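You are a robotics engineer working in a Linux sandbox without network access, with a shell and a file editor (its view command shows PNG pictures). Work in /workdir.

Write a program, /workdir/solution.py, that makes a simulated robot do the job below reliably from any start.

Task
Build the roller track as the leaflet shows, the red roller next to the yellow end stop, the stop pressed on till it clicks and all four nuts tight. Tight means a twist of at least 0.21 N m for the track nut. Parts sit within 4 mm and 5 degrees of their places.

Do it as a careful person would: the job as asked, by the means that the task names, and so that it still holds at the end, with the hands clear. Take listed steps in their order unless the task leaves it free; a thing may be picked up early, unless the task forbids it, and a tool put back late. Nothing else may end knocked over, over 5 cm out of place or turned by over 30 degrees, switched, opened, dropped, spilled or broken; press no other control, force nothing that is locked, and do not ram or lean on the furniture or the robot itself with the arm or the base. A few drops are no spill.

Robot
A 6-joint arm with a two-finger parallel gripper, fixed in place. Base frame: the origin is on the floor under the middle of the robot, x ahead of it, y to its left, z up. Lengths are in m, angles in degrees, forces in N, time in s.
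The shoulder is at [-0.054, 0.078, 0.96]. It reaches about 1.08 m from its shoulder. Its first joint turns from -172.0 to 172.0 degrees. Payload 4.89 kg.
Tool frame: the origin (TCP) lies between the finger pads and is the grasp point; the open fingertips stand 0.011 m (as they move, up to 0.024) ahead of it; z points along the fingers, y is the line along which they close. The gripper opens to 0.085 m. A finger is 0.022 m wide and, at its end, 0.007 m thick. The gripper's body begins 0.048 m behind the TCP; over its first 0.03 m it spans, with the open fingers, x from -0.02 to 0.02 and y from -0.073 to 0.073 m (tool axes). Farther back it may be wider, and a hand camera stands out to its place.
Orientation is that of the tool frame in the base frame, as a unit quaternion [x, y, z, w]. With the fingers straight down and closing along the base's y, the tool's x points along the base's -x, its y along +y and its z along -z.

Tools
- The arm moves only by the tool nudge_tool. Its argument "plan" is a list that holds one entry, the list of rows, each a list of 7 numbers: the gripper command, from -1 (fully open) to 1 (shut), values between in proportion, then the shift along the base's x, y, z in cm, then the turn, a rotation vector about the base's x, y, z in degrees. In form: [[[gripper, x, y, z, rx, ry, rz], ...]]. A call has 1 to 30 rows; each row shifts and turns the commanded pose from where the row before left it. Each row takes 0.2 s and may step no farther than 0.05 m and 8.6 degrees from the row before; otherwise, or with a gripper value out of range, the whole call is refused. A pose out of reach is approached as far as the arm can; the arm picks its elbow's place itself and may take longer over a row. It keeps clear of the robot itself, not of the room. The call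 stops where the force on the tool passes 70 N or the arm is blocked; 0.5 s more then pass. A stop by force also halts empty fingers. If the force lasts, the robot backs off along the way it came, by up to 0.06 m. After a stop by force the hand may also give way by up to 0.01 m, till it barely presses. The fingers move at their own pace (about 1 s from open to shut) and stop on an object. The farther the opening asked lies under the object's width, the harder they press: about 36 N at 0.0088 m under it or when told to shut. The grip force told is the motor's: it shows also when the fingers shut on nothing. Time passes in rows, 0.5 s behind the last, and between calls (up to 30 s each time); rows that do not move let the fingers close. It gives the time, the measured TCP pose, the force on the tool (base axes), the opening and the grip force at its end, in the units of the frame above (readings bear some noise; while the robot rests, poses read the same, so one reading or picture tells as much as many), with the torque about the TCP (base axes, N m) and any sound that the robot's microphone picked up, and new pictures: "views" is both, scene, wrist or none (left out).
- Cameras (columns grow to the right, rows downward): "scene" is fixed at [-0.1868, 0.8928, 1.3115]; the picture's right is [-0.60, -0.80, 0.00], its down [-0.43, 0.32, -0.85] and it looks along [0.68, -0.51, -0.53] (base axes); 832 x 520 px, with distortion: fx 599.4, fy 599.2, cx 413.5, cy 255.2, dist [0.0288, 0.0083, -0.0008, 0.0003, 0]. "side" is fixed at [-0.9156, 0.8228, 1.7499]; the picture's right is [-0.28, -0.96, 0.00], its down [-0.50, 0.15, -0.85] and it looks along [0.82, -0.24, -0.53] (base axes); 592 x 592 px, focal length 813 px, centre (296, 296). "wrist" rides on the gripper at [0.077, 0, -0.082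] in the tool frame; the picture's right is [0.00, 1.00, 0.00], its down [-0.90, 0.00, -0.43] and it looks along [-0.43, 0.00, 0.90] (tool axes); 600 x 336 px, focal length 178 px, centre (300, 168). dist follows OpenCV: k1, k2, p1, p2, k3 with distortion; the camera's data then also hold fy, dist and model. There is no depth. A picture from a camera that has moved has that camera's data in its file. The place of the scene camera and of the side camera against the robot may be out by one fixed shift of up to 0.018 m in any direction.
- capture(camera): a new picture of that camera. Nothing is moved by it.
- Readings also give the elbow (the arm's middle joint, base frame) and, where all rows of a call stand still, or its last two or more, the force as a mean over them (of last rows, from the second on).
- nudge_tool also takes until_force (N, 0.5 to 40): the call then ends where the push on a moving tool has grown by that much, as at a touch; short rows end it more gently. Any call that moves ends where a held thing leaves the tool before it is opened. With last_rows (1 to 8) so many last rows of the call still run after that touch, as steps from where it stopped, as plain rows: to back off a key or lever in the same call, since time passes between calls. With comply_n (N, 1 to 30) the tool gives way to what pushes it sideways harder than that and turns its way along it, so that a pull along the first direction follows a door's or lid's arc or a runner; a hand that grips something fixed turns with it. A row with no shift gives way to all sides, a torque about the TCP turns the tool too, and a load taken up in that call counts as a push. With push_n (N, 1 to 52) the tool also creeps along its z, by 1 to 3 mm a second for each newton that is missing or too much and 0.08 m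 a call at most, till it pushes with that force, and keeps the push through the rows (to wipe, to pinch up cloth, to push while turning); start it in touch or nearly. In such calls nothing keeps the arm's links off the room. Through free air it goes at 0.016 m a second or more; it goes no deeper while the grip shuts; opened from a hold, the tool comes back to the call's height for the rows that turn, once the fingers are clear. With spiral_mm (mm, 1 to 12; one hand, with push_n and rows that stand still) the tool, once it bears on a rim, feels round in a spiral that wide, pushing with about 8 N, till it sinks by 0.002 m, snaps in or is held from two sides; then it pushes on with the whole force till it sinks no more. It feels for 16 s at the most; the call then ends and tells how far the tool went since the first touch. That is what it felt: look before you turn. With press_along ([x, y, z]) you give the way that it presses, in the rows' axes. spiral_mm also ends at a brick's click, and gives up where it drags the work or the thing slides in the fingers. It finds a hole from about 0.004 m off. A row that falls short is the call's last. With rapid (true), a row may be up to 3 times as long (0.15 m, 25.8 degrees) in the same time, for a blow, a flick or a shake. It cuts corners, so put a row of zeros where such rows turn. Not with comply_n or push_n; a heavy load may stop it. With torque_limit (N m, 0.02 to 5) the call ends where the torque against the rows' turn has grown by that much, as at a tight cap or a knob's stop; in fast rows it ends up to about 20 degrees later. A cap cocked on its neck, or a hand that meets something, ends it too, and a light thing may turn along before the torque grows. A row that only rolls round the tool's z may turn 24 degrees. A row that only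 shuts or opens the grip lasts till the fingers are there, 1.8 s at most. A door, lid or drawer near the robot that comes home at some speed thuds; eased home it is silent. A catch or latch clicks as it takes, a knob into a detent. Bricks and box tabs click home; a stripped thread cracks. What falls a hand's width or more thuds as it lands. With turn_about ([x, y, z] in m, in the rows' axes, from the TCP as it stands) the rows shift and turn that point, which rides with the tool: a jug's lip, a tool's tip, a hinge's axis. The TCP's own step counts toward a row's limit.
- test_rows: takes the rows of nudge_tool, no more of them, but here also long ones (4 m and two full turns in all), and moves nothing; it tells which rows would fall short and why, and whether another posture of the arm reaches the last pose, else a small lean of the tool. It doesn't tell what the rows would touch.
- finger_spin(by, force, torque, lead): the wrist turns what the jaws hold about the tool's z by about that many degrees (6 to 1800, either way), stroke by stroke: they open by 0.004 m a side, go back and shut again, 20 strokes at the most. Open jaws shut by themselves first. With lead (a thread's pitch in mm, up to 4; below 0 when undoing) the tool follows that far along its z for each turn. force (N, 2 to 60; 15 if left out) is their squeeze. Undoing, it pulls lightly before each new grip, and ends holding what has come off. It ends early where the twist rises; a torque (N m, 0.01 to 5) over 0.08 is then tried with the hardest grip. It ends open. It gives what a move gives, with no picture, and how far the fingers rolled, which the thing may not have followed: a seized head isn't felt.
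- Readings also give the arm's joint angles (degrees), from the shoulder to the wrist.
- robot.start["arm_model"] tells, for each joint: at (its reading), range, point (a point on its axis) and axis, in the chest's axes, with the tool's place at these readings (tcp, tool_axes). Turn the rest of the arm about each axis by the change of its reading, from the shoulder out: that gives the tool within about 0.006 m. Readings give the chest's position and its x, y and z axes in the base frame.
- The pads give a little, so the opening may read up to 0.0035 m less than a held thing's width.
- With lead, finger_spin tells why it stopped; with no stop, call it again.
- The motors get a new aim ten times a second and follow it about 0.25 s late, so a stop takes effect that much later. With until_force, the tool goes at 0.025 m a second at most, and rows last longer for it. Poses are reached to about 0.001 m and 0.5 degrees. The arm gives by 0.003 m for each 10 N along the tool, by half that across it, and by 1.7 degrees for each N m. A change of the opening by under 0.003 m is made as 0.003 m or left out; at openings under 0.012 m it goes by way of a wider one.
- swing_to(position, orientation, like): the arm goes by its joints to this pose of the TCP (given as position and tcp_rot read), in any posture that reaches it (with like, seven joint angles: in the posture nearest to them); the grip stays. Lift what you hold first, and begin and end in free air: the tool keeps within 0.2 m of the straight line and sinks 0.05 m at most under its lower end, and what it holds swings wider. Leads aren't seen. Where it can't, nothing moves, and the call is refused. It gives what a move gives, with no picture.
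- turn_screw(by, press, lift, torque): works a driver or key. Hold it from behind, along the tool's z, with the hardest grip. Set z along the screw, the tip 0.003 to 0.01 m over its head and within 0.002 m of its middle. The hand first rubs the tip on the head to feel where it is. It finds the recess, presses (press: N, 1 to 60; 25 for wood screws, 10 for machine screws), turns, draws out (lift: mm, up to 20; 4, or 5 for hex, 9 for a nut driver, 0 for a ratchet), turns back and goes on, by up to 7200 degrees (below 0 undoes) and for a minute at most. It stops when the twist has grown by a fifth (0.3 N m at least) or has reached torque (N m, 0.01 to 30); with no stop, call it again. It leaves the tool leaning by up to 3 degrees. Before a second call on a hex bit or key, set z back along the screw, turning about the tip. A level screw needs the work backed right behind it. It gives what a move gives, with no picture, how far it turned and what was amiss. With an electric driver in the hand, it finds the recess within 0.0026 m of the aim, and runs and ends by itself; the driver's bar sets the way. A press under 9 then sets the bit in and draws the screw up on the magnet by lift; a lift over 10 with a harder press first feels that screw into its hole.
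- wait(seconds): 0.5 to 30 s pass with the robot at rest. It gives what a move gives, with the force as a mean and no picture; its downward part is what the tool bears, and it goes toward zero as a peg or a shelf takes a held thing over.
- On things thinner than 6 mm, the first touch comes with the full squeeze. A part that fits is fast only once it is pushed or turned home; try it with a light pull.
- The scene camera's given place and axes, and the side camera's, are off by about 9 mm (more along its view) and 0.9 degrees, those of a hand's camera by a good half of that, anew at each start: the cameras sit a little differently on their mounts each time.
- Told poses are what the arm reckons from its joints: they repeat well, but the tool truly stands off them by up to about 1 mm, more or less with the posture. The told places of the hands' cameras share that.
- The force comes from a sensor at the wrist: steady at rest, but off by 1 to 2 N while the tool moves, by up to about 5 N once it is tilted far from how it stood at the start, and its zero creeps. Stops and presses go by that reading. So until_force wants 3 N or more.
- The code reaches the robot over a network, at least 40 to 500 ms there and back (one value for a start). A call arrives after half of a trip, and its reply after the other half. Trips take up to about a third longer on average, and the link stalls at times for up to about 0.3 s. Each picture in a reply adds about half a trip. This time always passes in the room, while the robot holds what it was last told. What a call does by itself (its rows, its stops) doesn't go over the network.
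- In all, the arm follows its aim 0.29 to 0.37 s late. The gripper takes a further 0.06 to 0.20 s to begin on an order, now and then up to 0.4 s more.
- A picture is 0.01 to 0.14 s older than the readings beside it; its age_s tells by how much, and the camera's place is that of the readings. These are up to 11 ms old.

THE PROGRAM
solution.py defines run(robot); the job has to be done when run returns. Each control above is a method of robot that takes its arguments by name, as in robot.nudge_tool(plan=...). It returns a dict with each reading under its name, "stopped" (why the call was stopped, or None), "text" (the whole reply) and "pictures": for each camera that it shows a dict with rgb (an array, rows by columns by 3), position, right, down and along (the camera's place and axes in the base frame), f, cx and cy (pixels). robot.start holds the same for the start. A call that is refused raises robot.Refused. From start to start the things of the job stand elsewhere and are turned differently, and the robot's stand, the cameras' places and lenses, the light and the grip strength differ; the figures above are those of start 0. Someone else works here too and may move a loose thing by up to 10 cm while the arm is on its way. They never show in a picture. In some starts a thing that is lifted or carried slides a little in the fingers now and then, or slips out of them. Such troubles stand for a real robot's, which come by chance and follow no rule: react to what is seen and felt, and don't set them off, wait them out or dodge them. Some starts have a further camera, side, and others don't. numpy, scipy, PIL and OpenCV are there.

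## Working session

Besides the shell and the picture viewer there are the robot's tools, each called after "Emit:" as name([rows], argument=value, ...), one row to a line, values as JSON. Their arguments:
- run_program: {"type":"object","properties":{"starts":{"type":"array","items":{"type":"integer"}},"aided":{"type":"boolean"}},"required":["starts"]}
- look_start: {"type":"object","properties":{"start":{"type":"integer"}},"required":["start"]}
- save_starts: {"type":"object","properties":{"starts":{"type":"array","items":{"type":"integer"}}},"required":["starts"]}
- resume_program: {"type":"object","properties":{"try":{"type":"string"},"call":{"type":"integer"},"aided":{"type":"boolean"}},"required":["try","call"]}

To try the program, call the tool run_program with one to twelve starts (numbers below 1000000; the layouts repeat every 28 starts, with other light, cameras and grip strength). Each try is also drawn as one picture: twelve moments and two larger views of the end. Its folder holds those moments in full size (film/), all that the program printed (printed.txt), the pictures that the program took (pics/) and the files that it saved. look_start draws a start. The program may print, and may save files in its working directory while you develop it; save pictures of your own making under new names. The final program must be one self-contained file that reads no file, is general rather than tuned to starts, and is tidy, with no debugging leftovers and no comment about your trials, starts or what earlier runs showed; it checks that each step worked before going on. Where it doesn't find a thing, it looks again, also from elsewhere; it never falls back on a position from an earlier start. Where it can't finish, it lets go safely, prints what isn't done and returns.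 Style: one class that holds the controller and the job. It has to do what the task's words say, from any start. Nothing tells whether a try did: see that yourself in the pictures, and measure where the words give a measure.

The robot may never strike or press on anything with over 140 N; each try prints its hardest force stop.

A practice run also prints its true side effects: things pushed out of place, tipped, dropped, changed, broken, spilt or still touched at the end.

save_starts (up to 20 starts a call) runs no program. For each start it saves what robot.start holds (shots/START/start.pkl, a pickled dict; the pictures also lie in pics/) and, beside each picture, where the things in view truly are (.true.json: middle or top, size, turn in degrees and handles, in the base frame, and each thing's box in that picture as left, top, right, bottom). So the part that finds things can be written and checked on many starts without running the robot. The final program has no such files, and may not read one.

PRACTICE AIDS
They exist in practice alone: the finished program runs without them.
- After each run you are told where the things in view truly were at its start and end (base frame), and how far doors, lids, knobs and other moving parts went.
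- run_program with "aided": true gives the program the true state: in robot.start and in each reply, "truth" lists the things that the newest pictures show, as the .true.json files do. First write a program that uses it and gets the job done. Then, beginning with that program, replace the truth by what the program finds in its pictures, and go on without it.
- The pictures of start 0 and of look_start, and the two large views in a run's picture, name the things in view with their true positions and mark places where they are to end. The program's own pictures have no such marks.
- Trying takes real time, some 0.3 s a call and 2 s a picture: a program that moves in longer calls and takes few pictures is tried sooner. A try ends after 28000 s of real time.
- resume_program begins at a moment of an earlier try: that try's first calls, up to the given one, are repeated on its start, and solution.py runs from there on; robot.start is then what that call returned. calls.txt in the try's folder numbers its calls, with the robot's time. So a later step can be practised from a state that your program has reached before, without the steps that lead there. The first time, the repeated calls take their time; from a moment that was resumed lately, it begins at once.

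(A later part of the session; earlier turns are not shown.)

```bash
        frame = self.tool @ DOWN @ pose(-fingertip(self.width) * Z)
        firm = 4 if kind == "nut" else 1
        spreads = [(slide, 0.4, slide / firm, 0.05, turn / firm, 0.2)
                   for slide, turn in ((0.6, 0.3), (12, 12), (30, 35))]
        fit = best_fit([view], [(kind, place)], frame, spreads[:2])
        if fit.quality < 0.4:
            fit = best_fit([view], [(kind, place)], frame, spreads)
        if fit.quality > 0.33:
            self.held.grip = inv(self.tool) @ fit.motion @ place

    # ---- Taking and carrying ----

    def crowding(self, tool, opening, obstacles):
        """A cost for a tool pose: high where the gripper comes near things or is out of reach."""
        if not (self.reaches(tool) and self.reaches(shifted(tool, 60 * Z), 2)):
            return np.inf
        points = apply(tool, gripper_points(opening))
        near = [part for part in obstacles if gap(tool[None, :3, 3], [part]) < 200]
        _, behind, height = apply(inv(self.table), points).T
        leaflet = (135 + 0.5 * height - behind).min()
        clear = min(gap(points, near), height.min() + 3)
        return 2 * max(0, 3 - clear) + 10 * max(0, -clear) + 0.1 * max(0, -leaflet)

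    def grasp_for(self, part, flip=False):
        """The best way to take a part: its cost, the tool pose, the opening and the width to grip.
        A grasp for a flip comes in aslant, from the side that is to come up."""
        kind, place = part
        handling, obstacles = HANDLING[kind], self.obstacles(part)
        frame, (length, width, tall) = footing(kind, place)
        yaws, plays, options = (0, 180), (18, 12, 8) if width > 40 else (12, 8), []
        if kind == "nut" and not flip and (self.lies_flat(part) or True):
            frame, yaws = pose(place[:3, 3]), range(0, 360, 20)
            tall, plays = 16, plays if self.lies_flat(part) else (18, 12, 8)
        if flip and kind == "rail":
            frame, yaws = frame @ pose(yaw=bearing(place[:3, 2] @ frame[:3, :3])), (0,)
            width, plays, options = 34, (2,), [(0, (11.5, 0, 0), FLIP)]
        elif flip:
            if kind == "stop" and abs(place[2, 0]) > 0.7:
                yaws = (bearing(place[:3, 2] @ frame[:3, :3]),)
            options = [(0, (max(length / 2 - 26, -4), 0, max(tall / 2 - 24, 11 - tall / 2)), FLIP)]
        else:
            floor = self.table[2, 3] + (0.5 if tall < 10 else 4)
            for depth, back, lean in product(handling.depths, handling.offsets, range(0, 29, 7)):
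                lowest = floor + 11 * np.sin(np.radians(lean))
                cost = (0.3 * lean + 1.5 * handling.offsets.index(back)
                        + 0.4 * (handling.depths[0] - depth))
                options.append((cost, (-back, 0, tall / 2 - depth, lowest), -lean))
        best = np.inf, None, None
        for yaw, (cost, point, pitch), play in product(yaws, options, plays):
            tool = frame @ pose(yaw=yaw) @ hand(point[:3], 0, pitch)
            lift = max(0, point[3] - tool[2, 3]) if len(point) > 3 else 0
            tool = shifted(tool, lift * Z) @ pose(-fingertip(width) * Z)
            cost += 0.01 * abs(self.posture(tool)[2]) + 0.15 * (18 - play) + 0.5 * lift
            if cost < best[0]:
                cost += self.crowding(tool, width + play, obstacles)
                best = min(best, (cost, tool, min(width + play, 85)), key=lambda grasp: grasp[0])
        return (*best, width)

    def travel(self, goal):
        """Go to a pose from above, turning over the table's front, where nothing tall stands."""
        tops = [bulk(*part)[:, 2].max() - self.table[2, 3] for part in self.others()]
        lowest = bulk(*self.in_hand()[0])[:, 2].min() if self.held else self.tool[2, 3] - 35
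        height = max(STUD_TOP, *tops) + 18 + self.tool[2, 3] - lowest
        self.rise(height)
        above = shifted(goal, max(0, self.table[2, 3] + height - goal[2, 3]) * Z)
        if self.held and SHAPES[self.held.kind].size[0] > 100:
            for place in (self.aim, above):
                behind = apply(inv(self.table), apply(place @ self.held.grip, (0, 0, 0)))[1] + 30
                self.move(self.within_reach(shifted(place, -max(0, behind) * self.table[:3, 1])))
        self.move(self.within_reach(above))

    def take(self, part, flip=False):
        """Pick a loose part up, looking at it closely first."""
        kind, place = part
        askew, off = kind == "nut" and not self.lies_flat(part), np.inf
        for turn in range(4):
            cost, tool, opening, width = self.grasp_for(part, flip)
            if cost > 60:
                raise RuntimeError(f"the gripper can't get at the {kind}")
            top = bulk(*part)[:, 2].max() - apply(tool, fingertip(width) * Z)[2]
            self.opening = opening
            if off < (5 if askew else 1.5) and norm(turn_between(self.aim, tool)) < 25:
                break
            above = self.within_reach(shifted(tool, (top + 45) * Z))
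            if not turn or norm(turn_between(self.aim, tool)) > 10:
                self.travel(above)
            off = self.sight(part, self.look(above))
        self.move(shifted(tool, (top + 12) * Z))
        if self.feel(tool, 6, 6):
            if self.tool[2, 3] - tool[2, 3] > 3.5:
                tips = [(0, side * (opening / 2 + 3.5), fingertip(opening)) for side in (-1, 1)]
                self.bumps = self.bumps[-4:] + [("pin", pose(tip - 30 * Z)) for tip in apply(self.tool, tips)]
                raise RuntimeError(f"something is in the way to the {kind}")
            self.move(shifted(self.aim, 0.7 * Z))
        self.grip(0)
        if not (13 < self.width < 35 if askew else abs(self.width - width) < 2.5):
            raise RuntimeError(f"the fingers did not shut on the {kind}")
        self.loose, self.bumps = [other for other in self.loose if other is not part], []
        grip = inv(self.tool) @ (pose(place[:3, 3]) if askew else place)
        self.held = SimpleNamespace(kind=kind, width=13 if askew else self.width - 4, opening=opening,
                                    grip=centred(kind, grip), askew=askew)
        self.held.home = self.tool @ self.held.grip
        self.move(shifted(self.aim, 25 * Z))

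    def nearest(self, kind):
        """The loose part of a kind that is best to take next; one that lies on the track comes first."""
        def cost(part):
            return (min(self.grasp_for(part)[0], 100) + 0.05 * gap(bulk(*part), [("bed", self.bed)])
                    - 50 * self.on_track(part))

        return min(self.loose_parts(kind), key=cost)

    def on_track(self, part):
        points = apply(inv(self.bed), bulk(*part))
        return bool(((abs(points[:, :2]) < (155, 100)).all(1) & (points[:, 2] > 7)).any())

    def let_go(self):
        """Open the fingers and draw them off the part."""
        opening, self.held = self.held.opening, None
        self.grip(opening)
        self.move(shifted(self.aim, -25 * self.aim[:3, 2]))

    def free_spot(self, avoid=()):
        """A place on the table's front half with room for the held part and for the hand."""
        points, room = self.room
        need = min(norm(SHAPES[self.held.kind].size) / 2 + 20, 70)
        local = apply(inv(self.table), points)
        reach = norm((points - self.links.shoulder)[:, :2], axis=1)
        keep = (room > need / 2) & (local[:, 1] < -20) & (reach > 450) & (reach < 850)
        points, room = points[keep], room[keep]
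        if not len(points):
            raise RuntimeError(f"there is no room to put the {self.held.kind} down")
        track = distances(points, [("bed", self.bed), *avoid])
        room = np.min([room, track - 15, distances(points, self.loose)], axis=0)
        score = (np.minimum(room, need) + 0.3 * np.minimum(track, 2 * need)
                 - 0.02 * norm(points - self.tool[:3, 3], axis=1))
        return points[score.argmax()]

    def set_aside(self, flip=False, avoid=()):
        """Set the held part on a free spot of the table, tipped by a quarter turn if asked."""
        kind, held, spot = self.held.kind, self.held, self.free_spot(avoid)
        level = footing(kind, held.home)[0] @ inv(held.home)
        lean = np.degrees(np.arcsin((inv(level @ held.home) @ held.home @ inv(held.grip))[2, 0]))
        places = []
        for turn in range(-120, 121, 15):
            place = squared(hand(spot, self.outward(spot) + turn, lean - 90 * flip) @ held.grip, Z)
            place[:3, 3] = spot + footing(kind, place)[1][2] / 2 * Z
            cost = self.crowding(place @ inv(held.grip), held.opening, self.obstacles())
            places.append((cost + self.overhang(kind, place) + 0.03 * abs(abs(turn) - 75 * (kind == "stop")), place))
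        return self.put_down(min(places, key=lambda option: option[0])[1])

    def overhang(self, kind, place):
        """A cost for a place on the table: high where the part would not lie on bare table."""
        points, room = self.room
        body = bulk(kind, place)
        under = distances(points + (place[2, 3] - self.table[2, 3]) * Z, [(kind, place)]) < 10
        return (room[under] < 1).sum() + max(0, 15 - gap(body, self.others()))

    def put_down(self, place):
        """Lower the held part to a pose till it rests, and let go."""
        kind, held = self.held.kind, self.held

        def over(height):
            return shifted(place, height * Z) @ inv(held.grip)

        self.travel(over(30))
        view = self.look(over(30))
        if not held.askew:
            self.check_hold(view)
        self.move(over(12))
        if not self.feel(over(-10), 4, 3):
            raise RuntimeError(f"the {kind} did not come to rest")
        part = kind, unrolled(kind, self.tool @ held.grip)
        part[1][2, 3] = place[2, 3]
        self.let_go()
        self.loose.append(part)
        return part

    # ---- Turning parts upright ----

    def find_holes(self, part):
        """Look at one narrow face of the stop, and turn its frame so that the holes lie at -z."""
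        place, outward = part[1], self.outward(part[1][:3, 3])
        if (2 * Z - toward(outward)) @ place[:3, 2] > 0:
            place[:] = place @ pose(roll=180)
        if abs(place[2, 2]) > 0.7:
            goal = self.viewpoint(place[:3, 3], outward, 0, 230)
        else:
            goal = self.viewpoint(place[:3, 3], bearing(place[:3, 2]), -35, 210)
        self.travel(goal)
        view = self.look(goal)
        self.sight(part, view)
        spots = [(x, 0, -31) for x in (-PEG_Y, PEG_Y, -10, 0, 10)]
        levels = view.smooth[cells(view, project(view, apply(place, spots)))][:, 0]
        if levels[:2].mean() > 0.7 * levels[2:].mean():
            place[:] = place @ pose(roll=180)

    def upright(self, kind):
        """A loose part of a kind that lies the right way up; it is tipped over till it does."""
        part = self.nearest(kind)
        for _ in range(8):
            flat, place = self.lies_flat(part), part[1]
            if kind == "stop" and flat and abs(place[2, 1]) < 0.7:
                self.find_holes(part)
            up = place[2, 2] if kind in ("rail", "stop") else abs(place[2, 2])
            if up > 0.7 and (flat or kind not in ("nut", "stop")):
                return part
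            flip = flat and self.grasp_for(part, True)[0] < 12
            self.take(part, flip)
            askew = self.held.askew
            part = self.set_aside(flip)
            if askew:
                self.loose.pop()
                self.survey()
                part = self.nearest(kind)
        raise RuntimeError(f"the {kind} could not be turned upright")

    # ---- Building in ----

    def hand_over(self, point, heading):
        """The upright tool pose at a point, along a heading or against it, as suits the arm."""
        return min((hand(point, heading + turn) for turn in (0, 180)),
                   key=lambda place: abs(self.posture(place)[2]))

    def tool_for(self, seat, height):
        """The tool pose that has the held part a height over a seat on the bed."""
        return shifted(self.bed @ seat, height * Z) @ inv(self.held.grip)

    def height_over(self, seat):
        """How high the held part's higher end is over its seat."""
        half = SHAPES[self.held.kind].size[0] * 0.45 * X
        return apply(inv(self.bed @ seat) @ self.tool @ self.held.grip, [half, -half])[:, 2].max()

    def hover(self, seat, height):
        """Hold the part over its seat, measuring both in one picture."""
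        view = self.look(self.tool_for(seat, height))
        self.check_hold(view)
        self.track([view])

    def insert(self, seat):
        """Bring the held part to a seat and lower it in."""
        kind = self.held.kind
        entry = HANDLING[kind].entry
        if self.held.grip[2, 2] > 0:
            self.held.grip = self.held.grip @ pose(roll=180)
        seat = min((seat @ pose(yaw=yaw) for yaw in ((0,) if kind == "nut" else (0, 180))),
                   key=lambda seat: abs(self.posture(self.tool_for(seat, 0))[2])
                   + 500 * (not self.reaches(self.tool_for(seat, 60), 2)))
        self.travel(self.tool_for(seat, entry + 30))
        self.hover(seat, entry + 30)
        for x, y in ((0, 0), (0, 0), (1, 1), (-1, -1)):
            self.hover(seat, entry + 6)
            aim = seat @ pose((x, y, 0))
            self.settle(self.tool_for(aim, entry + 4))
            if self.lower(aim):
                return
            self.move(shifted(self.aim, (entry + 6 - min(self.height_over(seat), entry)) * Z))
        raise RuntimeError(f"the {kind} does not go in")

    def lower(self, seat):
        """Lower the held part from just over the track. Tells whether it got down to its seat."""
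        handling = HANDLING[self.held.kind]

        def down_to(height, force):
            middle = apply(inv(self.bed @ seat) @ self.tool @ self.held.grip, (0, 0, 0))
            self.feel(shifted(self.aim, min(0, height - middle[2]) * Z), force, 3)

        if self.held.kind == "nut":
            down_to(6, 4)
            if self.height_over(seat) > handling.slack:
                self.send([self.aim], 2, push_n=5, spiral_mm=5, press_along=[0, 0, -1])
                self.aim = self.tool
            return self.height_over(seat) < handling.slack + 1
        for height in handling.catches:
            down_to(height - 2, 4)
            self.wiggle()
            down_to(height - 10, 4)
            self.check_hold(self.look())
            if self.height_over(seat) > max(height - 3, handling.slack):
                return False
        for _ in range(2):
            down_to(-3, 6)
            self.check_hold(self.look())
            if self.height_over(seat) < handling.slack:
                return True
        return False

    def bed_in(self, seat):
        """Feel that both ends of a bar are down; rub one that is not, to get it over the shoulder."""
        self.rise(110)
        self.grip(0)
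        for x in (-112, 112):
            for size in (1.2, 1.6, 2, 2.4):
                if self.touch(apply(self.bed @ seat, (x, 0, 3))) < 3:
                    break
                self.wiggle(size)
            else:
                raise RuntimeError("the bar hangs on a stud")
            self.rise(100)

    def tighten(self, tips):
        """Run the nut between the fingertips down its stud, stroke by stroke, and pull it tight."""
        outward, width = self.outward(tips), SHAPES["nut"].size[1]

        def at(turn):
            return hand(tips + fingertip(width) * Z, outward + turn)

        def turn_to(end, opening, **options):
            """Work the fingers, then turn the hand. Tells whether it got to the end."""
            start = wrap(bearing(-self.aim[:3, 0]) - outward)
            turns = np.linspace(start, end, int(abs(end - start) / 24.5) + 2)[1:]
            self.opening = opening
            if self.send([self.aim, *map(at, turns)], rapid=True, **options):
                return True
            self.aim = self.tool
            return False

        self.grip(38)
        self.move(at(wrap(bearing(-self.aim[:3, 0]) - outward)))
        for _ in range(10):
            tips[2] = max(tips[2] - 2, self.bed[2, 3] + 47)
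            turn_to(120, 38)
            free = turn_to(-120, 0, torque_limit=0.2)
            if abs(self.width - width) > 1.5:
                raise RuntimeError("the nut is not on its stud")
            if not free:
                break
        tips[2] = self.bed[2, 3] + 47
        for torque in (0.36, 0.36, 0.36, 0.32, 0.28):
            turn_to(0, 38)
            self.read(self.robot.finger_spin(by=90, torque=torque, lead=1))
            self.aim = self.tool
            if "torque asked" in (self.reply["stopped"] or ""):
                return
        raise RuntimeError("the nut did not get tight")

    def press(self, seat):
        """Press the stop down with the shut fingertips till it clicks."""
        top = apply(self.bed @ seat, 31 * Z)
        self.rise(120)
        self.grip(0)
        if self.touch(top) > HANDLING["stop"].slack:
            raise RuntimeError("the stop is not on its pegs")
        for _ in range(14):
            if "heard" in self.reply["text"] or self.force[2] > 55:
                break
            if not self.send([shifted(self.aim, -2 * Z)], 2):
                self.aim = self.tool
                break

    def confirm(self, kind, seat, goal):
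        """See from a tool pose that a part sits in its seat, and count it as built in."""
        view = self.look(self.within_reach(goal))
        self.track([view], fresh=[(kind, self.bed @ seat)])
        place = self.bed @ seat
        fit = best_fit([view], [(kind, place)], place,
                       [(1, 1, 1, 0.2, 0.2, 0.3), (5, 5, 20, 1, 5, 2)], self.assembly())
        slack = 8 if kind == "bar" else 4.5
        if fit.quality < 0.35 or not self.sits_at((kind, fit.motion @ place), seat, slack):
            raise RuntimeError(f"the {kind} does not sit right")
        self.built.append((kind, seat))

    # ---- Making room ----

    def plan_pull(self):
        """The shift that brings the far studs within reach of the upright tool and meets the
        fewest things; the beds along its way; and the small things that are in that way."""
        studs = apply(self.bed, [(x, y, 130) for x, y in STUDS])
        plans = []
        for angle in range(-30, 31, 10):
            way, length = toward(bearing(self.front()[:3, 1]) + 180 + angle), 0
            while not all(self.reaches(hand(stud + length * way, self.outward(stud)), 14 if length else 8)
                          for stud in studs):
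                length += 4
            beds = [("bed", shifted(self.bed, share * length * way)) for share in (0.3, 0.6, 1)]
            blockers = [part for part in self.loose if gap(bulk(*part), beds)
                        < min(gap(bulk(*part), [("bed", self.bed)]) - 4, 16 if part[0] == "nut" else 26)]
            small = [part for part in blockers if part[0] in ("nut", "stop")]
            cost = 20 * len(blockers) - 19 * len(small) + length / 50 + abs(angle) / 60
            plans.append((cost, length * way, beds, small))
        return min(plans, key=lambda plan: plan[0])[1:]

    def make_room(self, kind):
        """Take other parts off the track. While it is bare but for its rails, and the arm can't
        reach all studs, clear the way and pull it nearer."""
        for _ in range(12):
            pull, beds, blockers = self.plan_pull() if len(self.built) in (2, 3) else (0 * Z, [], [])
            blockers += [part for part in self.loose if part[0] != kind and self.on_track(part)]
            if blockers:
                self.take(min(blockers, key=lambda part: self.grasp_for(part)[0] - 5 * (part[0] == "stop")))
                askew = self.held.askew
                self.set_aside(avoid=beds)
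                if askew:
                    self.loose.pop()
                    self.survey()
            elif pull.any():
                self.pull_bed(pull)
            else:
                return
        raise RuntimeError("the bed could not be drawn within reach")

    def pull_bed(self, pull):
        def grasp(height):
            rail = self.bed @ self.built[1][1]
            return self.hand_over(apply(rail, (height - 3 + fingertip(20)) * Z), bearing(rail[:3, 0]))

        self.opening = 36
        self.travel(grasp(70))
        self.track([self.look(grasp(70))])
        self.move(grasp(28))
        if self.feel(grasp(0), 6, 6):
            raise RuntimeError("something is in the way to the rail")
        self.grip(0)
        before = self.tool
        self.send(self.line_to(shifted(self.aim, pull), 7), 1)
        self.aim = self.tool
        self.bed = shifted(self.bed, (self.tool - before)[:3, 3] * (1, 1, 0))
        self.grip(36)
        self.track([self.look(shifted(self.aim, 100 * Z))])

    # ---- The job ----

    def steps(self):
        """The leaflet's steps, each as the kind of part and its seat."""
        far = np.sign(self.bed[:3, 1] @ self.table[:3, 1]) * STUD_Y
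        return [
            *(("rail", pose((0, y, 23))) for y in (-far, far)),
            *(("roller", pose((x, 0, 32), 90)) for x in SLOTS[:-1]),
            ("red roller", pose((SLOTS[-1], 0, 32), 90)),
            *(("bar", pose((0, y, 41))) for y in (far, -far)),
            *(("nut", pose((*stud, 52), bearing(stud))) for stud in STUDS),
            ("stop", pose((PEG_X, 0, 39), 90))]

    def fit(self, kind, seat):
        """Build one part in. After a mishap it may lie in its seat already."""
        rest = [part for part in self.loose
                if part[0] != kind or not self.sits_at(part, seat, HANDLING[kind].slack)]
        if len(rest) < len(self.loose):
            self.loose, self.opening = rest, 40
            place = self.bed @ seat
            tips = place[:3, 3].copy()
            above = self.hand_over(tips + (SHAPES[kind].size[2] / 2 + 40) * Z, bearing(place[:3, 0]))
            self.travel(above)
            self.track([self.look(above)], fresh=[(kind, place)])
            tips = apply(self.bed @ seat, Z)
        else:
            self.make_room(kind)
            self.take(self.upright(kind))
            self.insert(seat)
            tips = apply(self.tool @ self.held.grip, -3 * Z)
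            if kind != "nut":
                self.let_go()
            self.held, above = None, self.aim
        if kind == "bar":
            self.bed_in(seat)
        elif kind == "nut":
            self.tighten(tips)
            above = shifted(self.aim, 25 * Z)
        elif kind == "stop":
            self.press(seat)
        if kind in ("bar", "nut", "stop"):
            self.rise(120)
            self.opening = 40
        self.confirm(kind, seat, shifted(above, 65 * Z))

    def free_the_hand(self):
        """Put back what is held, or else open the fingers off whatever is between them."""
        if self.held:
            self.put_down(self.held.home)
        elif self.width < 60 and self.opening < self.width + 4:
            self.grip(self.width + 10)

    def attempt(self, kind, seat):
        for tries in range(TRIES):
            try:
                if tries or not self.surveys:
                    self.free_the_hand()
                    self.survey([(kind, seat)])
                return self.fit(kind, seat)
            except RuntimeError as trouble:
                print(f"Fitting a {kind}: {trouble}.")
        raise RuntimeError(f"a {kind} is not in place")

    def build(self):
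        if self.table is None:
            self.find_bed()
            self.calibrate()
        for step in self.steps()[len(self.built) - 1:]:
            self.attempt(*step)
        self.rise(200)
E
python - <<'E'
exec(open('dev/ed.py').read())
sub(C,'self.held.width - self.held.give:','self.held.width:')
between(D,'            found = [[(*guess','    def accept(','''            finds, others = [], self.others()
            for rest in rests:
                found = [(*guess, view.camera[:3, 3]) for view, frame in zip(views, frames)
                         for guess in guesses(view, kind, rest, frame, others)]
                for _, place, eye in distinct(kind, found)[:5 + self.missing(kind)]:
                    if fallen:
                        finds.append(fit_fallen(views, kind, place, eye, others))
                    elif not clashes(kind, place, others):
                        finds.append(fit_resting(views, kind, place, others))
            self.accept(kind, finds, 0.45 if fallen else 0.58)

''')
sub(D,' and (self.lies_flat(part) or True):',':')
sub(D,'''        level = footing(kind, held.home)[0] @ inv(held.home)
        lean = np.degrees(np.arcsin((inv(level @ held.home) @ held.home @ inv(held.grip))[2, 0]))
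''','''        tool = inv(footing(kind, held.home)[0]) @ held.home @ inv(held.grip)
        lean = np.degrees(np.arcsin(tool[2, 0]))
''')
open(T,'w').write(r'''

import pickle, time, traceback, sys
np.set_printoptions(suppress=True, linewidth=220)
LOG = open("log.txt", "w")
DROP, ONLY, CAP = 0, None, 1100
#OPTIONS#
def flat(a): return ' '.join(map(flat, a)) if isinstance(a, tuple) else str(a.tolist()).replace(', ', ' ') if isinstance(a, np.ndarray) else str(a)
def log(*a): print(flat(a), file=LOG, flush=True)
def show(T): return np.r_[T[:3, 3], Rotation.from_matrix(T[:3, :3]).as_euler("ZYX", degrees=True)].round(1)
class Spy:
    def __init__(s, robot): s.r = robot; s.start = robot.start; s.Refused = robot.Refused; s.n = 0; s.last = robot.start; s.cap = CAP; s.held = None; s.rng = np.random.default_rng(int(abs(robot.start['pictures']['wrist']['rgb'].sum())) if robot.start.get('pictures') else 0)
    def __getattr__(s, name):
        def call(**k):
            if s.n > s.cap: raise KeyError('call cap')
            j = G['j']
            if j.held is not None and j.held is not s.held:
                s.held = j.held; s.fuse = int(s.rng.uniform(3, 45)) if s.rng.random() < DROP else 1e9
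            if j.held is not None and name == 'nudge_tool' and DROP:
                rows = k['plan'][0]; s.fuse -= len(rows)
                if s.fuse < 0:
                    at = max(0, len(rows) + int(s.fuse)); g = 1 - (j.width + 12) / 42.5
                    k = dict(plan=[rows[:at][:26] + [[g, *r[1:]] for r in rows[at:at + 2]] + [[g] + [0] * 6, [1] + [0] * 6]]); log('   !! forced drop', s.n + 1, j.held.kind)
            s.n += 1; s.last = r = getattr(s.r, name)(**k)
            extra = [l for l in r['text'].split('\n') if l.startswith('heard') or 'out of reach' in l]
            if extra or (r['stopped'] and 'until_force' not in k and 'torque_limit' not in k and name != 'finger_spin'): log('   !!', s.n, (r['stopped'] or '')[:60], extra)
            return r
        return call
G = {}
FITS, SURV, STATES = [], [], {}
_solve_mount, _best, _register, _print, _make_view = solve_mount, best_fit, register, print, make_view
def make_view(picture, mount, gain, tool=None, opening=85):
    v = _make_view(picture, mount, gain, tool, opening); v.info = dict(n=G['spy'].n, told=v.told, mount=mount, gain=gain, tool=tool, width=opening, truth=G['spy'].last.get('truth'))
    return v
def solve_mount(shots, bed):
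    out = _solve_mount(shots, bed)
    log("mount", show(out[0]), "bed", show(out[1]), "miss", round(out[2], 3), len(shots))
    return out
def noted(plain):
    def wrapped(views, parts, frame, spread, others=()):
        fit = plain(views, parts, frame, spread, others)
        who = sys._getframe(1).f_code.co_name
        if who in ("track", "sight", "check_hold", "confirm", "inspect"):
            d = show(inv(frame) @ fit.motion @ frame)[:5]
            G.setdefault('q', []).append(f"{who[:2]}{fit.quality:.2f}".replace('0.', '.') + (flat(d) if abs(d).max() > 1.4 else ''))
            FITS.append(dict(n=G['spy'].n, who=who, parts=[(k, p.copy()) for k, p in parts], frame=frame, spread=spread, others=[(k, p.copy()) for k, p in others], motion=fit.motion, quality=fit.quality, views=[{**v.info, 'truth': None} for v in views]))
        return fit
    return wrapped
register, best_fit = noted(register), noted(best_fit)
def print(*a, **k):
    if k: return _print(*a, **k)
    log("TROUBLE", G['spy'].n, *a, *G.pop('q', ''))
def trace(name, after=None):
    plain = getattr(RollerTrack, name)
    def wrapped(self, *a, **k):
        out = plain(self, *a, **k)
        log(f"{G['spy'].n} {name}", after(self, out, *a) if after else '', *G.pop('q', ''))
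        return out
    setattr(RollerTrack, name, wrapped)
def rel(j): return show(inv(j.bed) @ j.tool @ j.held.grip) if j.held else ''
def state(j): return pickle.dumps({k: v for k, v in vars(j).items() if k not in ('robot', 'reply', 'room')})
_stock = RollerTrack.take_stock
def stock(self, views, frames, seats):
    SURV.append(dict(n=G['spy'].n, state=state(self), views=[v.info for v in views], frames=frames, seats=seats)); old = [p[:3, 3].copy() for k, p in self.loose]; t = time.time()
    _stock(self, views, frames, seats)
    new = [(k, show(inv(self.table) @ p).round().astype(int)) for k, p in self.loose if not any(norm(p[:3, 3] - o) < 4 for o in old)]
    log(f"{G['spy'].n} survey {time.time() - t:.0f}s missing", [k for k in HANDLING if self.missing(k)], 'new', tuple(new), *G.pop('q', ''))
RollerTrack.take_stock = stock
trace('pull_bed', lambda j, o, *a: (a[0].round(), show(j.bed)[:4]))
trace('take', lambda j, o, *a: (j.held.kind, round(j.width, 1), j.reply['grasp_force'], round(j.held.opening), show(DOWN @ j.held.grip)))
trace('settle', lambda j, o, *a: (rel(j),))
trace('lower', lambda j, o, *a: (o, rel(j), j.force.round(1)))
trace('put_down', lambda j, o, *a: show(inv(j.table) @ o[1]))
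trace('confirm', lambda j, o, *a: (a[0], j.reply['time']))
trace('tighten', lambda j, o, *a: (j.reply['text'].split('\n')[-3], j.reply['time']))
trace('find_holes', lambda j, o, *a: show(inv(j.table) @ a[0][1]))
trace('press', lambda j, o, *a: (j.force.round(1), show(inv(j.bed) @ j.tool)[:3]))
trace('touch', lambda j, o, *a: round(o, 1))
def saving(name):
    plain = getattr(RollerTrack, name)
    def wrapped(self, *a):
        STATES[G['spy'].n] = pickle.dumps({k: v for k, v in vars(self).items() if k not in ('robot', 'reply')})
        log(f"== {G['spy'].n} {name}", a[0] if a else '', self.reply['time'])
        return plain(self, *a)
    setattr(RollerTrack, name, wrapped)
saving('attempt'); saving('free_the_hand')
if ONLY:
    _steps = RollerTrack.steps
    RollerTrack.steps = lambda self: [_steps(self)[i] for i in ONLY]
RESUME = None
#RESUME#
def run(robot):
    G['spy'] = spy = Spy(robot)
    if RESUME:
        G['j'] = j = RollerTrack.__new__(RollerTrack); vars(j).update(pickle.loads(RESUME[1])); j.robot = spy; j.read(robot.start); spy.n = RESUME[0]; spy.cap += spy.n
        if RESUME[2]: j.surveys = 0
    else:
        G['j'] = j = RollerTrack(spy)
    try:
        j.build(); log("DONE")
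    except Exception:
        log(traceback.format_exc()); _print("FAILED", traceback.format_exc().splitlines()[-1])
    for name, what in (('states', STATES), ('fits', FITS), ('surv', SURV)): pickle.dump(what, open(name + '.pkl', 'wb'))
''')
sub('mk.sh','python -m py_compile','sed -i "s/^#OPTIONS#/$OPT/" solution.py; python -m py_compile')
E
sh mk.sh; python -m pyflakes solution.py 2>/dev/null | head
```

```text
1622 solution.py
```

```bash
cd /workdir && ls && wc -l src/* dev/* && cat mk.sh lg.sh && cat src/a_model*
```

```text
__pycache__
dev
lg.sh
mk.sh
pics
runs
shots
solution.py
src
src_bak1
src_bak2
start0
v
   251 src/a_model.py
   437 src/b_vision.py
   230 src/c_arm.py
   601 src/d_job.py
    74 dev/ba.py
    51 dev/ba1.py
     3 dev/cal.npy
     8 dev/crop.py
     5 dev/ed.py
    36 dev/lay.py
    24 dev/lib.py
    13 dev/mont.py
    20 dev/pv.py
    11 dev/sheet.py
    11 dev/slides.py
    13 dev/t1.py
    11 dev/t2.py
    21 dev/t3.py
    13 dev/t4.py
    15 dev/t5.py
     9 dev/t6.py
    12 dev/t7.py
    24 dev/t8.py
    19 dev/t9.py
   103 dev/tail.py
     6 dev/tail_survey.py
    26 dev/vf.py
    36 dev/x1.py
    17 dev/x12.py
    52 dev/xbase.py
  2152 total
# mk.sh [RUN CALL [recover]]
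cd /workdir; cat src/a_model.py src/b_vision.py src/c_arm.py src/d_job.py dev/tail.py > solution.py
if [ -n "$1" ]; then python - "$@" <<'PY'
import sys,pickle,glob,zlib,base64
d=glob.glob('runs/'+sys.argv[1]+'*')[0];n=int(sys.argv[2]);b=pickle.load(open(d+'/states.pkl','rb'))[n]
s=open('solution.py').read().replace('#RESUME#',f"import zlib, base64\nRESUME = ({n}, zlib.decompress(base64.b64decode({base64.b64encode(zlib.compress(b))!r})), {len(sys.argv)>3})")
open('solution.py','w').write(s);print(d)
PY
fi
sed -i "s/^#OPTIONS#/$OPT/" solution.py; python -m py_compile solution.py && wc -l solution.py
# lg.sh RUNGLOB [grep pattern] [width]
for d in /workdir/runs/$1*; do echo "#### $d"; grep -E "${2:-.}" $d/log.txt | cut -c1-${3:-200}; done
"""Build the roller track: rails, rollers, keeper bars, nuts and end stop.

Lengths are in mm and angles in degrees. A pose is a 4 x 4 matrix in the base frame. The bed's
frame lies on the table under its middle, x along the arrow. A part's frame lies in its middle,
x along its length and z up as it is built in; the fingers close along its y.
"""
from itertools import product
from types import SimpleNamespace

import cv2
import numpy as np
from numpy.linalg import inv, norm
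from scipy.optimize import least_squares
from scipy.spatial.transform import Rotation

X, Y, Z = np.eye(3)
DOWN = np.diag([-1.0, 1.0, -1.0, 1.0])
COLOURS = ("grey", "yellow", "blue", "red", "white", "steel", "black")
BED_RGB = np.array([112.0, 114.0, 128.0])
ARROW = np.array([(-60, -8), (18, -8), (18, -23), (61, 0), (18, 23), (18, 8), (-60, 8)], float)
STUD_X, STUD_Y, STUD_TOP = 136, 88, 58
PEG_X, PEG_Y, PEG_TOP = 141, 26, 30
TRIES = 8
FLIP = 55
SLOTS = 43 * (np.arange(6) - 2.5)


def pose(point=(0, 0, 0), yaw=0, pitch=0, roll=0):
    matrix = np.eye(4)
    matrix[:3, :3] = Rotation.from_euler("ZYX", [yaw, pitch, roll], degrees=True).as_matrix()
    matrix[:3, 3] = point
    return matrix


def twist(step):
    """The pose made of a shift and a rotation vector."""
    matrix = np.eye(4)
    matrix[:3, :3] = Rotation.from_rotvec(step[3:], degrees=True).as_matrix()
    matrix[:3, 3] = step[:3]
    return matrix


def apply(matrix, points):
    return np.asarray(points, float) @ matrix[:3, :3].T + matrix[:3, 3]


def turn_between(start, end):
    return Rotation.from_matrix(end[:3, :3] @ start[:3, :3].T).as_rotvec(degrees=True)


def blend(start, end, share):
    place = twist(np.r_[0, 0, 0, share * turn_between(start, end)]) @ start
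    place[:3, 3] = (start + share * (end - start))[:3, 3]
    return place


def bearing(vector):
    return np.degrees(np.arctan2(vector[1], vector[0]))


def toward(angle):
    return np.array([np.cos(np.radians(angle)), np.sin(np.radians(angle)), 0.0])


def wrap(angle):
    return (angle + 180) % 360 - 180


def ramp(value, zero, one):
    return np.clip((value - zero) / (one - zero), 0, 1)


def fingertip(opening):
    """How far the fingertips stand ahead of the TCP; they swing on 57 mm links."""
    return np.sqrt(57.15 ** 2 - (opening / 2 - 5.7) ** 2) - 32.7


def corners(low, high):
    return np.array(list(product(*zip(low, high))), float)


def edge_rows(points, first, second, first_width, second_width, colour):
    """Points on an edge, each with the normals and the widths of the two faces that meet there."""
    rows = np.zeros((len(points), 12))
    rows[:, :3], rows[:, 3:6], rows[:, 6:9] = points, first, second
    rows[:, 9:] = first_width, second_width, COLOURS.index(colour)
    return rows


def line_edge(start, end, *faces):
    count = int(max(4, norm(np.subtract(end, start)) / 7))
    return edge_rows(np.linspace(start, end, count + 2)[1:-1], *faces)


def ring_edge(centre, axis, radius, depth, colour, hole=False):
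    angles = np.linspace(0, 2 * np.pi, 12 if hole else 24, endpoint=False)[:, None]
    radial = np.cos(angles) * Y + np.sin(angles) * np.cross(axis, Y)
    return edge_rows(centre + radius * radial, axis, -radial if hole else radial,
                     6 if hole else radius, depth, colour)


def box_edges(size, colour, centre=(0, 0, 0)):
    axes, rows = np.eye(3), []
    for k, a, b in product(range(3), (-1, 1), (-1, 1)):
        i, j = (k + 1) % 3, (k + 2) % 3
        middle = centre + (a * axes[i] + b * axes[j]) * size / 2
        half = axes[k] * size / 2
        rows.append(line_edge(middle - half, middle + half, a * axes[i], b * axes[j],
                              size[j], size[i], colour))
    return np.vstack(rows)


def make_shapes():
    """For each kind of part: its size, colour and edges, its axis if it is round, and the
    ways it can rest, each as the height of its middle, its pitch and its roll."""
    shapes = {}

    def add(kind, size, colour, edges, rests, axis=None):
        shapes[kind] = SimpleNamespace(size=np.array(size, float), colour=colour,
                                       edges=np.vstack(edges), rests=rests, axis=axis)

    def holes(height, colour):
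        return [ring_edge((x, 0, height), Z, 3.6, 0, colour, True) for x in (-STUD_X, STUD_X)]

    arrow = []
    for start, end in zip(ARROW, np.roll(ARROW, -1, axis=0)):
        outward = toward(bearing(end - start) - 90)
        arrow.append(line_edge([*start, 8], [*end, 8], Z, outward, 16, 0, "yellow"))
    add("bed", (310, 200, 16), "grey", [box_edges((310, 200, 8), "grey", 4 * Z), *arrow], [])

    rail = box_edges((300, 20, 30), "blue")
    in_slot = (abs(rail[:, :1] - SLOTS).min(axis=1) < 8) & (rail[:, 2] > 14)
    lips = []
    for x, side in product(SLOTS, (X, -X)):
        lip, foot = x * X + 6.5 * side + 15 * Z, x * X + 4.5 * side + 13 * Z
        lips += [line_edge(lip - 10 * Y, lip + 10 * Y, side + 0.2 * Z, -side, 30, 0, "blue"),
                 line_edge(foot - 10 * Y, foot + 10 * Y, -side, Z, 8, 0, "blue")]
    add("rail", (300, 20, 30), "blue", [rail[~in_slot], *lips, *holes(15, "blue")],
        [(15, 0, 0), (10, 0, 90), (10, 0, -90)])
    add("bar", (300, 20, 6), "steel", [box_edges((300, 20, 6), "steel"), *holes(3, "steel")],
        [(15, 0, 0)])
    for kind, colour in (("roller", "white"), ("red roller", "red")):
        ends = [ring_edge(77 * axis, axis, 12.5, 154, colour) for axis in (X, -X)]
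        add(kind, (154, 28, 28), colour, ends, [(20, 0, 0)], X)
    faces = [ring_edge(8 * axis, axis, radius, depth, "black", not depth)
             for axis in (Z, -Z) for radius, depth in ((13.7, 16), (3.5, 0))]
    add("nut", (27.6, 27.6, 16), "black", faces, [(8, 0, 0), (13.5, 90, 0)], Z)
    add("stop", (84, 18, 62), "yellow", [box_edges((84, 18, 62), "yellow")],
        [(9, 0, 90), (42, 90, 0), (31, 0, 0)])
    shapes["pin"] = SimpleNamespace(size=np.array([8.0, 8.0, 60.0]), axis=Z)
    return shapes


SHAPES = make_shapes()
STUDS = list(product((-STUD_X, STUD_X), (-STUD_Y, STUD_Y)))
PINS = ([pose((x, y, STUD_TOP - 30)) for x, y in STUDS]
        + [pose((PEG_X, y, PEG_TOP - 30)) for y in (-PEG_Y, PEG_Y)])

# For each kind of part: how many there are; how far under its top and how far from its middle the
# fingertips may take it; and how high over its seat it meets the track, can catch on a stud's
# tip or shoulder, and may be let go.
HANDLING = {
    kind: SimpleNamespace(count=count, depths=depths, offsets=offsets,
                          entry=entry, catches=catches, slack=slack)
    for kind, count, depths, offsets, entry, catches, slack in (
        ("rail", 2, (18, 12), (0, 25, 50), 50, (50, 37), 4),
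        ("roller", 5, (22, 18), (0, 20, 40), 20, (), 4),
        ("red roller", 1, (22, 18), (0, 20, 40), 20, (), 4),
        ("bar", 2, (9.5, 6), (43, 0, 86), 20, (20, 7), 13),
        ("nut", 4, (11, 8), (0,), 14, (), 10),
        ("stop", 1, (19, 12), (0, 18), 22, (22,), 6))}


def distances(points, parts):
    """How far each point is from the nearest of parts, given as (kind, pose); below 0 inside."""
    least = np.full(len(points), np.inf)
    for kind, place in parts:
        shape, local = SHAPES[kind], abs(apply(inv(place), points))
        over = local - shape.size / 2
        if shape.axis is not None:
            radial = norm(local * (1 - shape.axis), axis=1) - shape.size[1] / 2
            over = np.c_[over @ shape.axis, radial]
        least = np.minimum(least, norm(over.clip(0), axis=1) + over.max(1).clip(max=0))
    return least


def gap(points, parts):
    return distances(points, parts).min()


def lattice(box, count):
    """Points on the lines between a box's corners."""
    first, second = np.triu_indices(len(box), 1)
    return np.linspace(box[first], box[second], count).reshape(-1, 3)


def bulk(kind, place):
    half = SHAPES[kind].size / 2
    return apply(place, lattice(corners(-half, half), 12))


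def footing(kind, place):
    """A part's frame as it lies, with z upward and y the way to grip it; and its size in those axes."""
    shape, up = SHAPES[kind], np.argmax(abs(place[2, :3]))
    along, across = sorted({0, 1, 2} - {up},
                           key=lambda axis: -shape.size[axis] if shape.axis is None else axis == 1)
    frame = place.copy()
    frame[:3, 0], frame[:3, 2] = place[:3, along], place[:3, up] * np.sign(place[2, up])
    frame[:3, 1] = np.cross(frame[:3, 2], frame[:3, 0])
    return frame, shape.size[[along, across, up]]


def unrolled(kind, place):
    """The pose of a round part, turned about its axis till its y lies level."""
    axis = SHAPES[kind].axis
    if axis is None:
        return place
    x, y, z = place[:3, :3] @ axis
    pitch = np.arctan2(-z, np.hypot(x, y)) if axis[0] else np.arctan2(np.hypot(x, y), z)
    return pose(place[:3, 3], bearing((x, y)), np.degrees(pitch))


def clashes(kind, place, others):
    """Whether a part would stick deep in the other parts."""
    half = SHAPES[kind].size / 2
    core = half - half.min()
    return gap(apply(place, lattice(corners(-core, core), 20)), others) < half.min() - 5


def squared(place, axis):
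    """The pose, turned about its own origin till its nearest axis lies along the given one."""
    shares = axis @ place[:3, :3]
    nearest = np.argmax(abs(shares))
    turn = np.cross(place[:3, nearest] * np.sign(shares[nearest]), axis)
    turn *= np.degrees(np.arcsin(min(norm(turn), 1))) / (norm(turn) + 1e-12)
    result = twist(np.r_[0, 0, 0, turn]) @ place
    result[:3, 3] = place[:3, 3]
    return result


def centred(kind, grip):
    """A part's pose in the tool frame, as the flat fingers force it to be."""
    axis = SHAPES[kind].axis
    if axis is None:
        result = squared(grip, Y)
    else:
        x, _, z = grip[:3, :3] @ axis
        pitch = bearing((x, -z) if axis[0] else (z, x))
        result = pose(grip[:3, 3], 0, 180 + wrap(2 * pitch) / 2)
    result[1, 3] = 0
    return result
```

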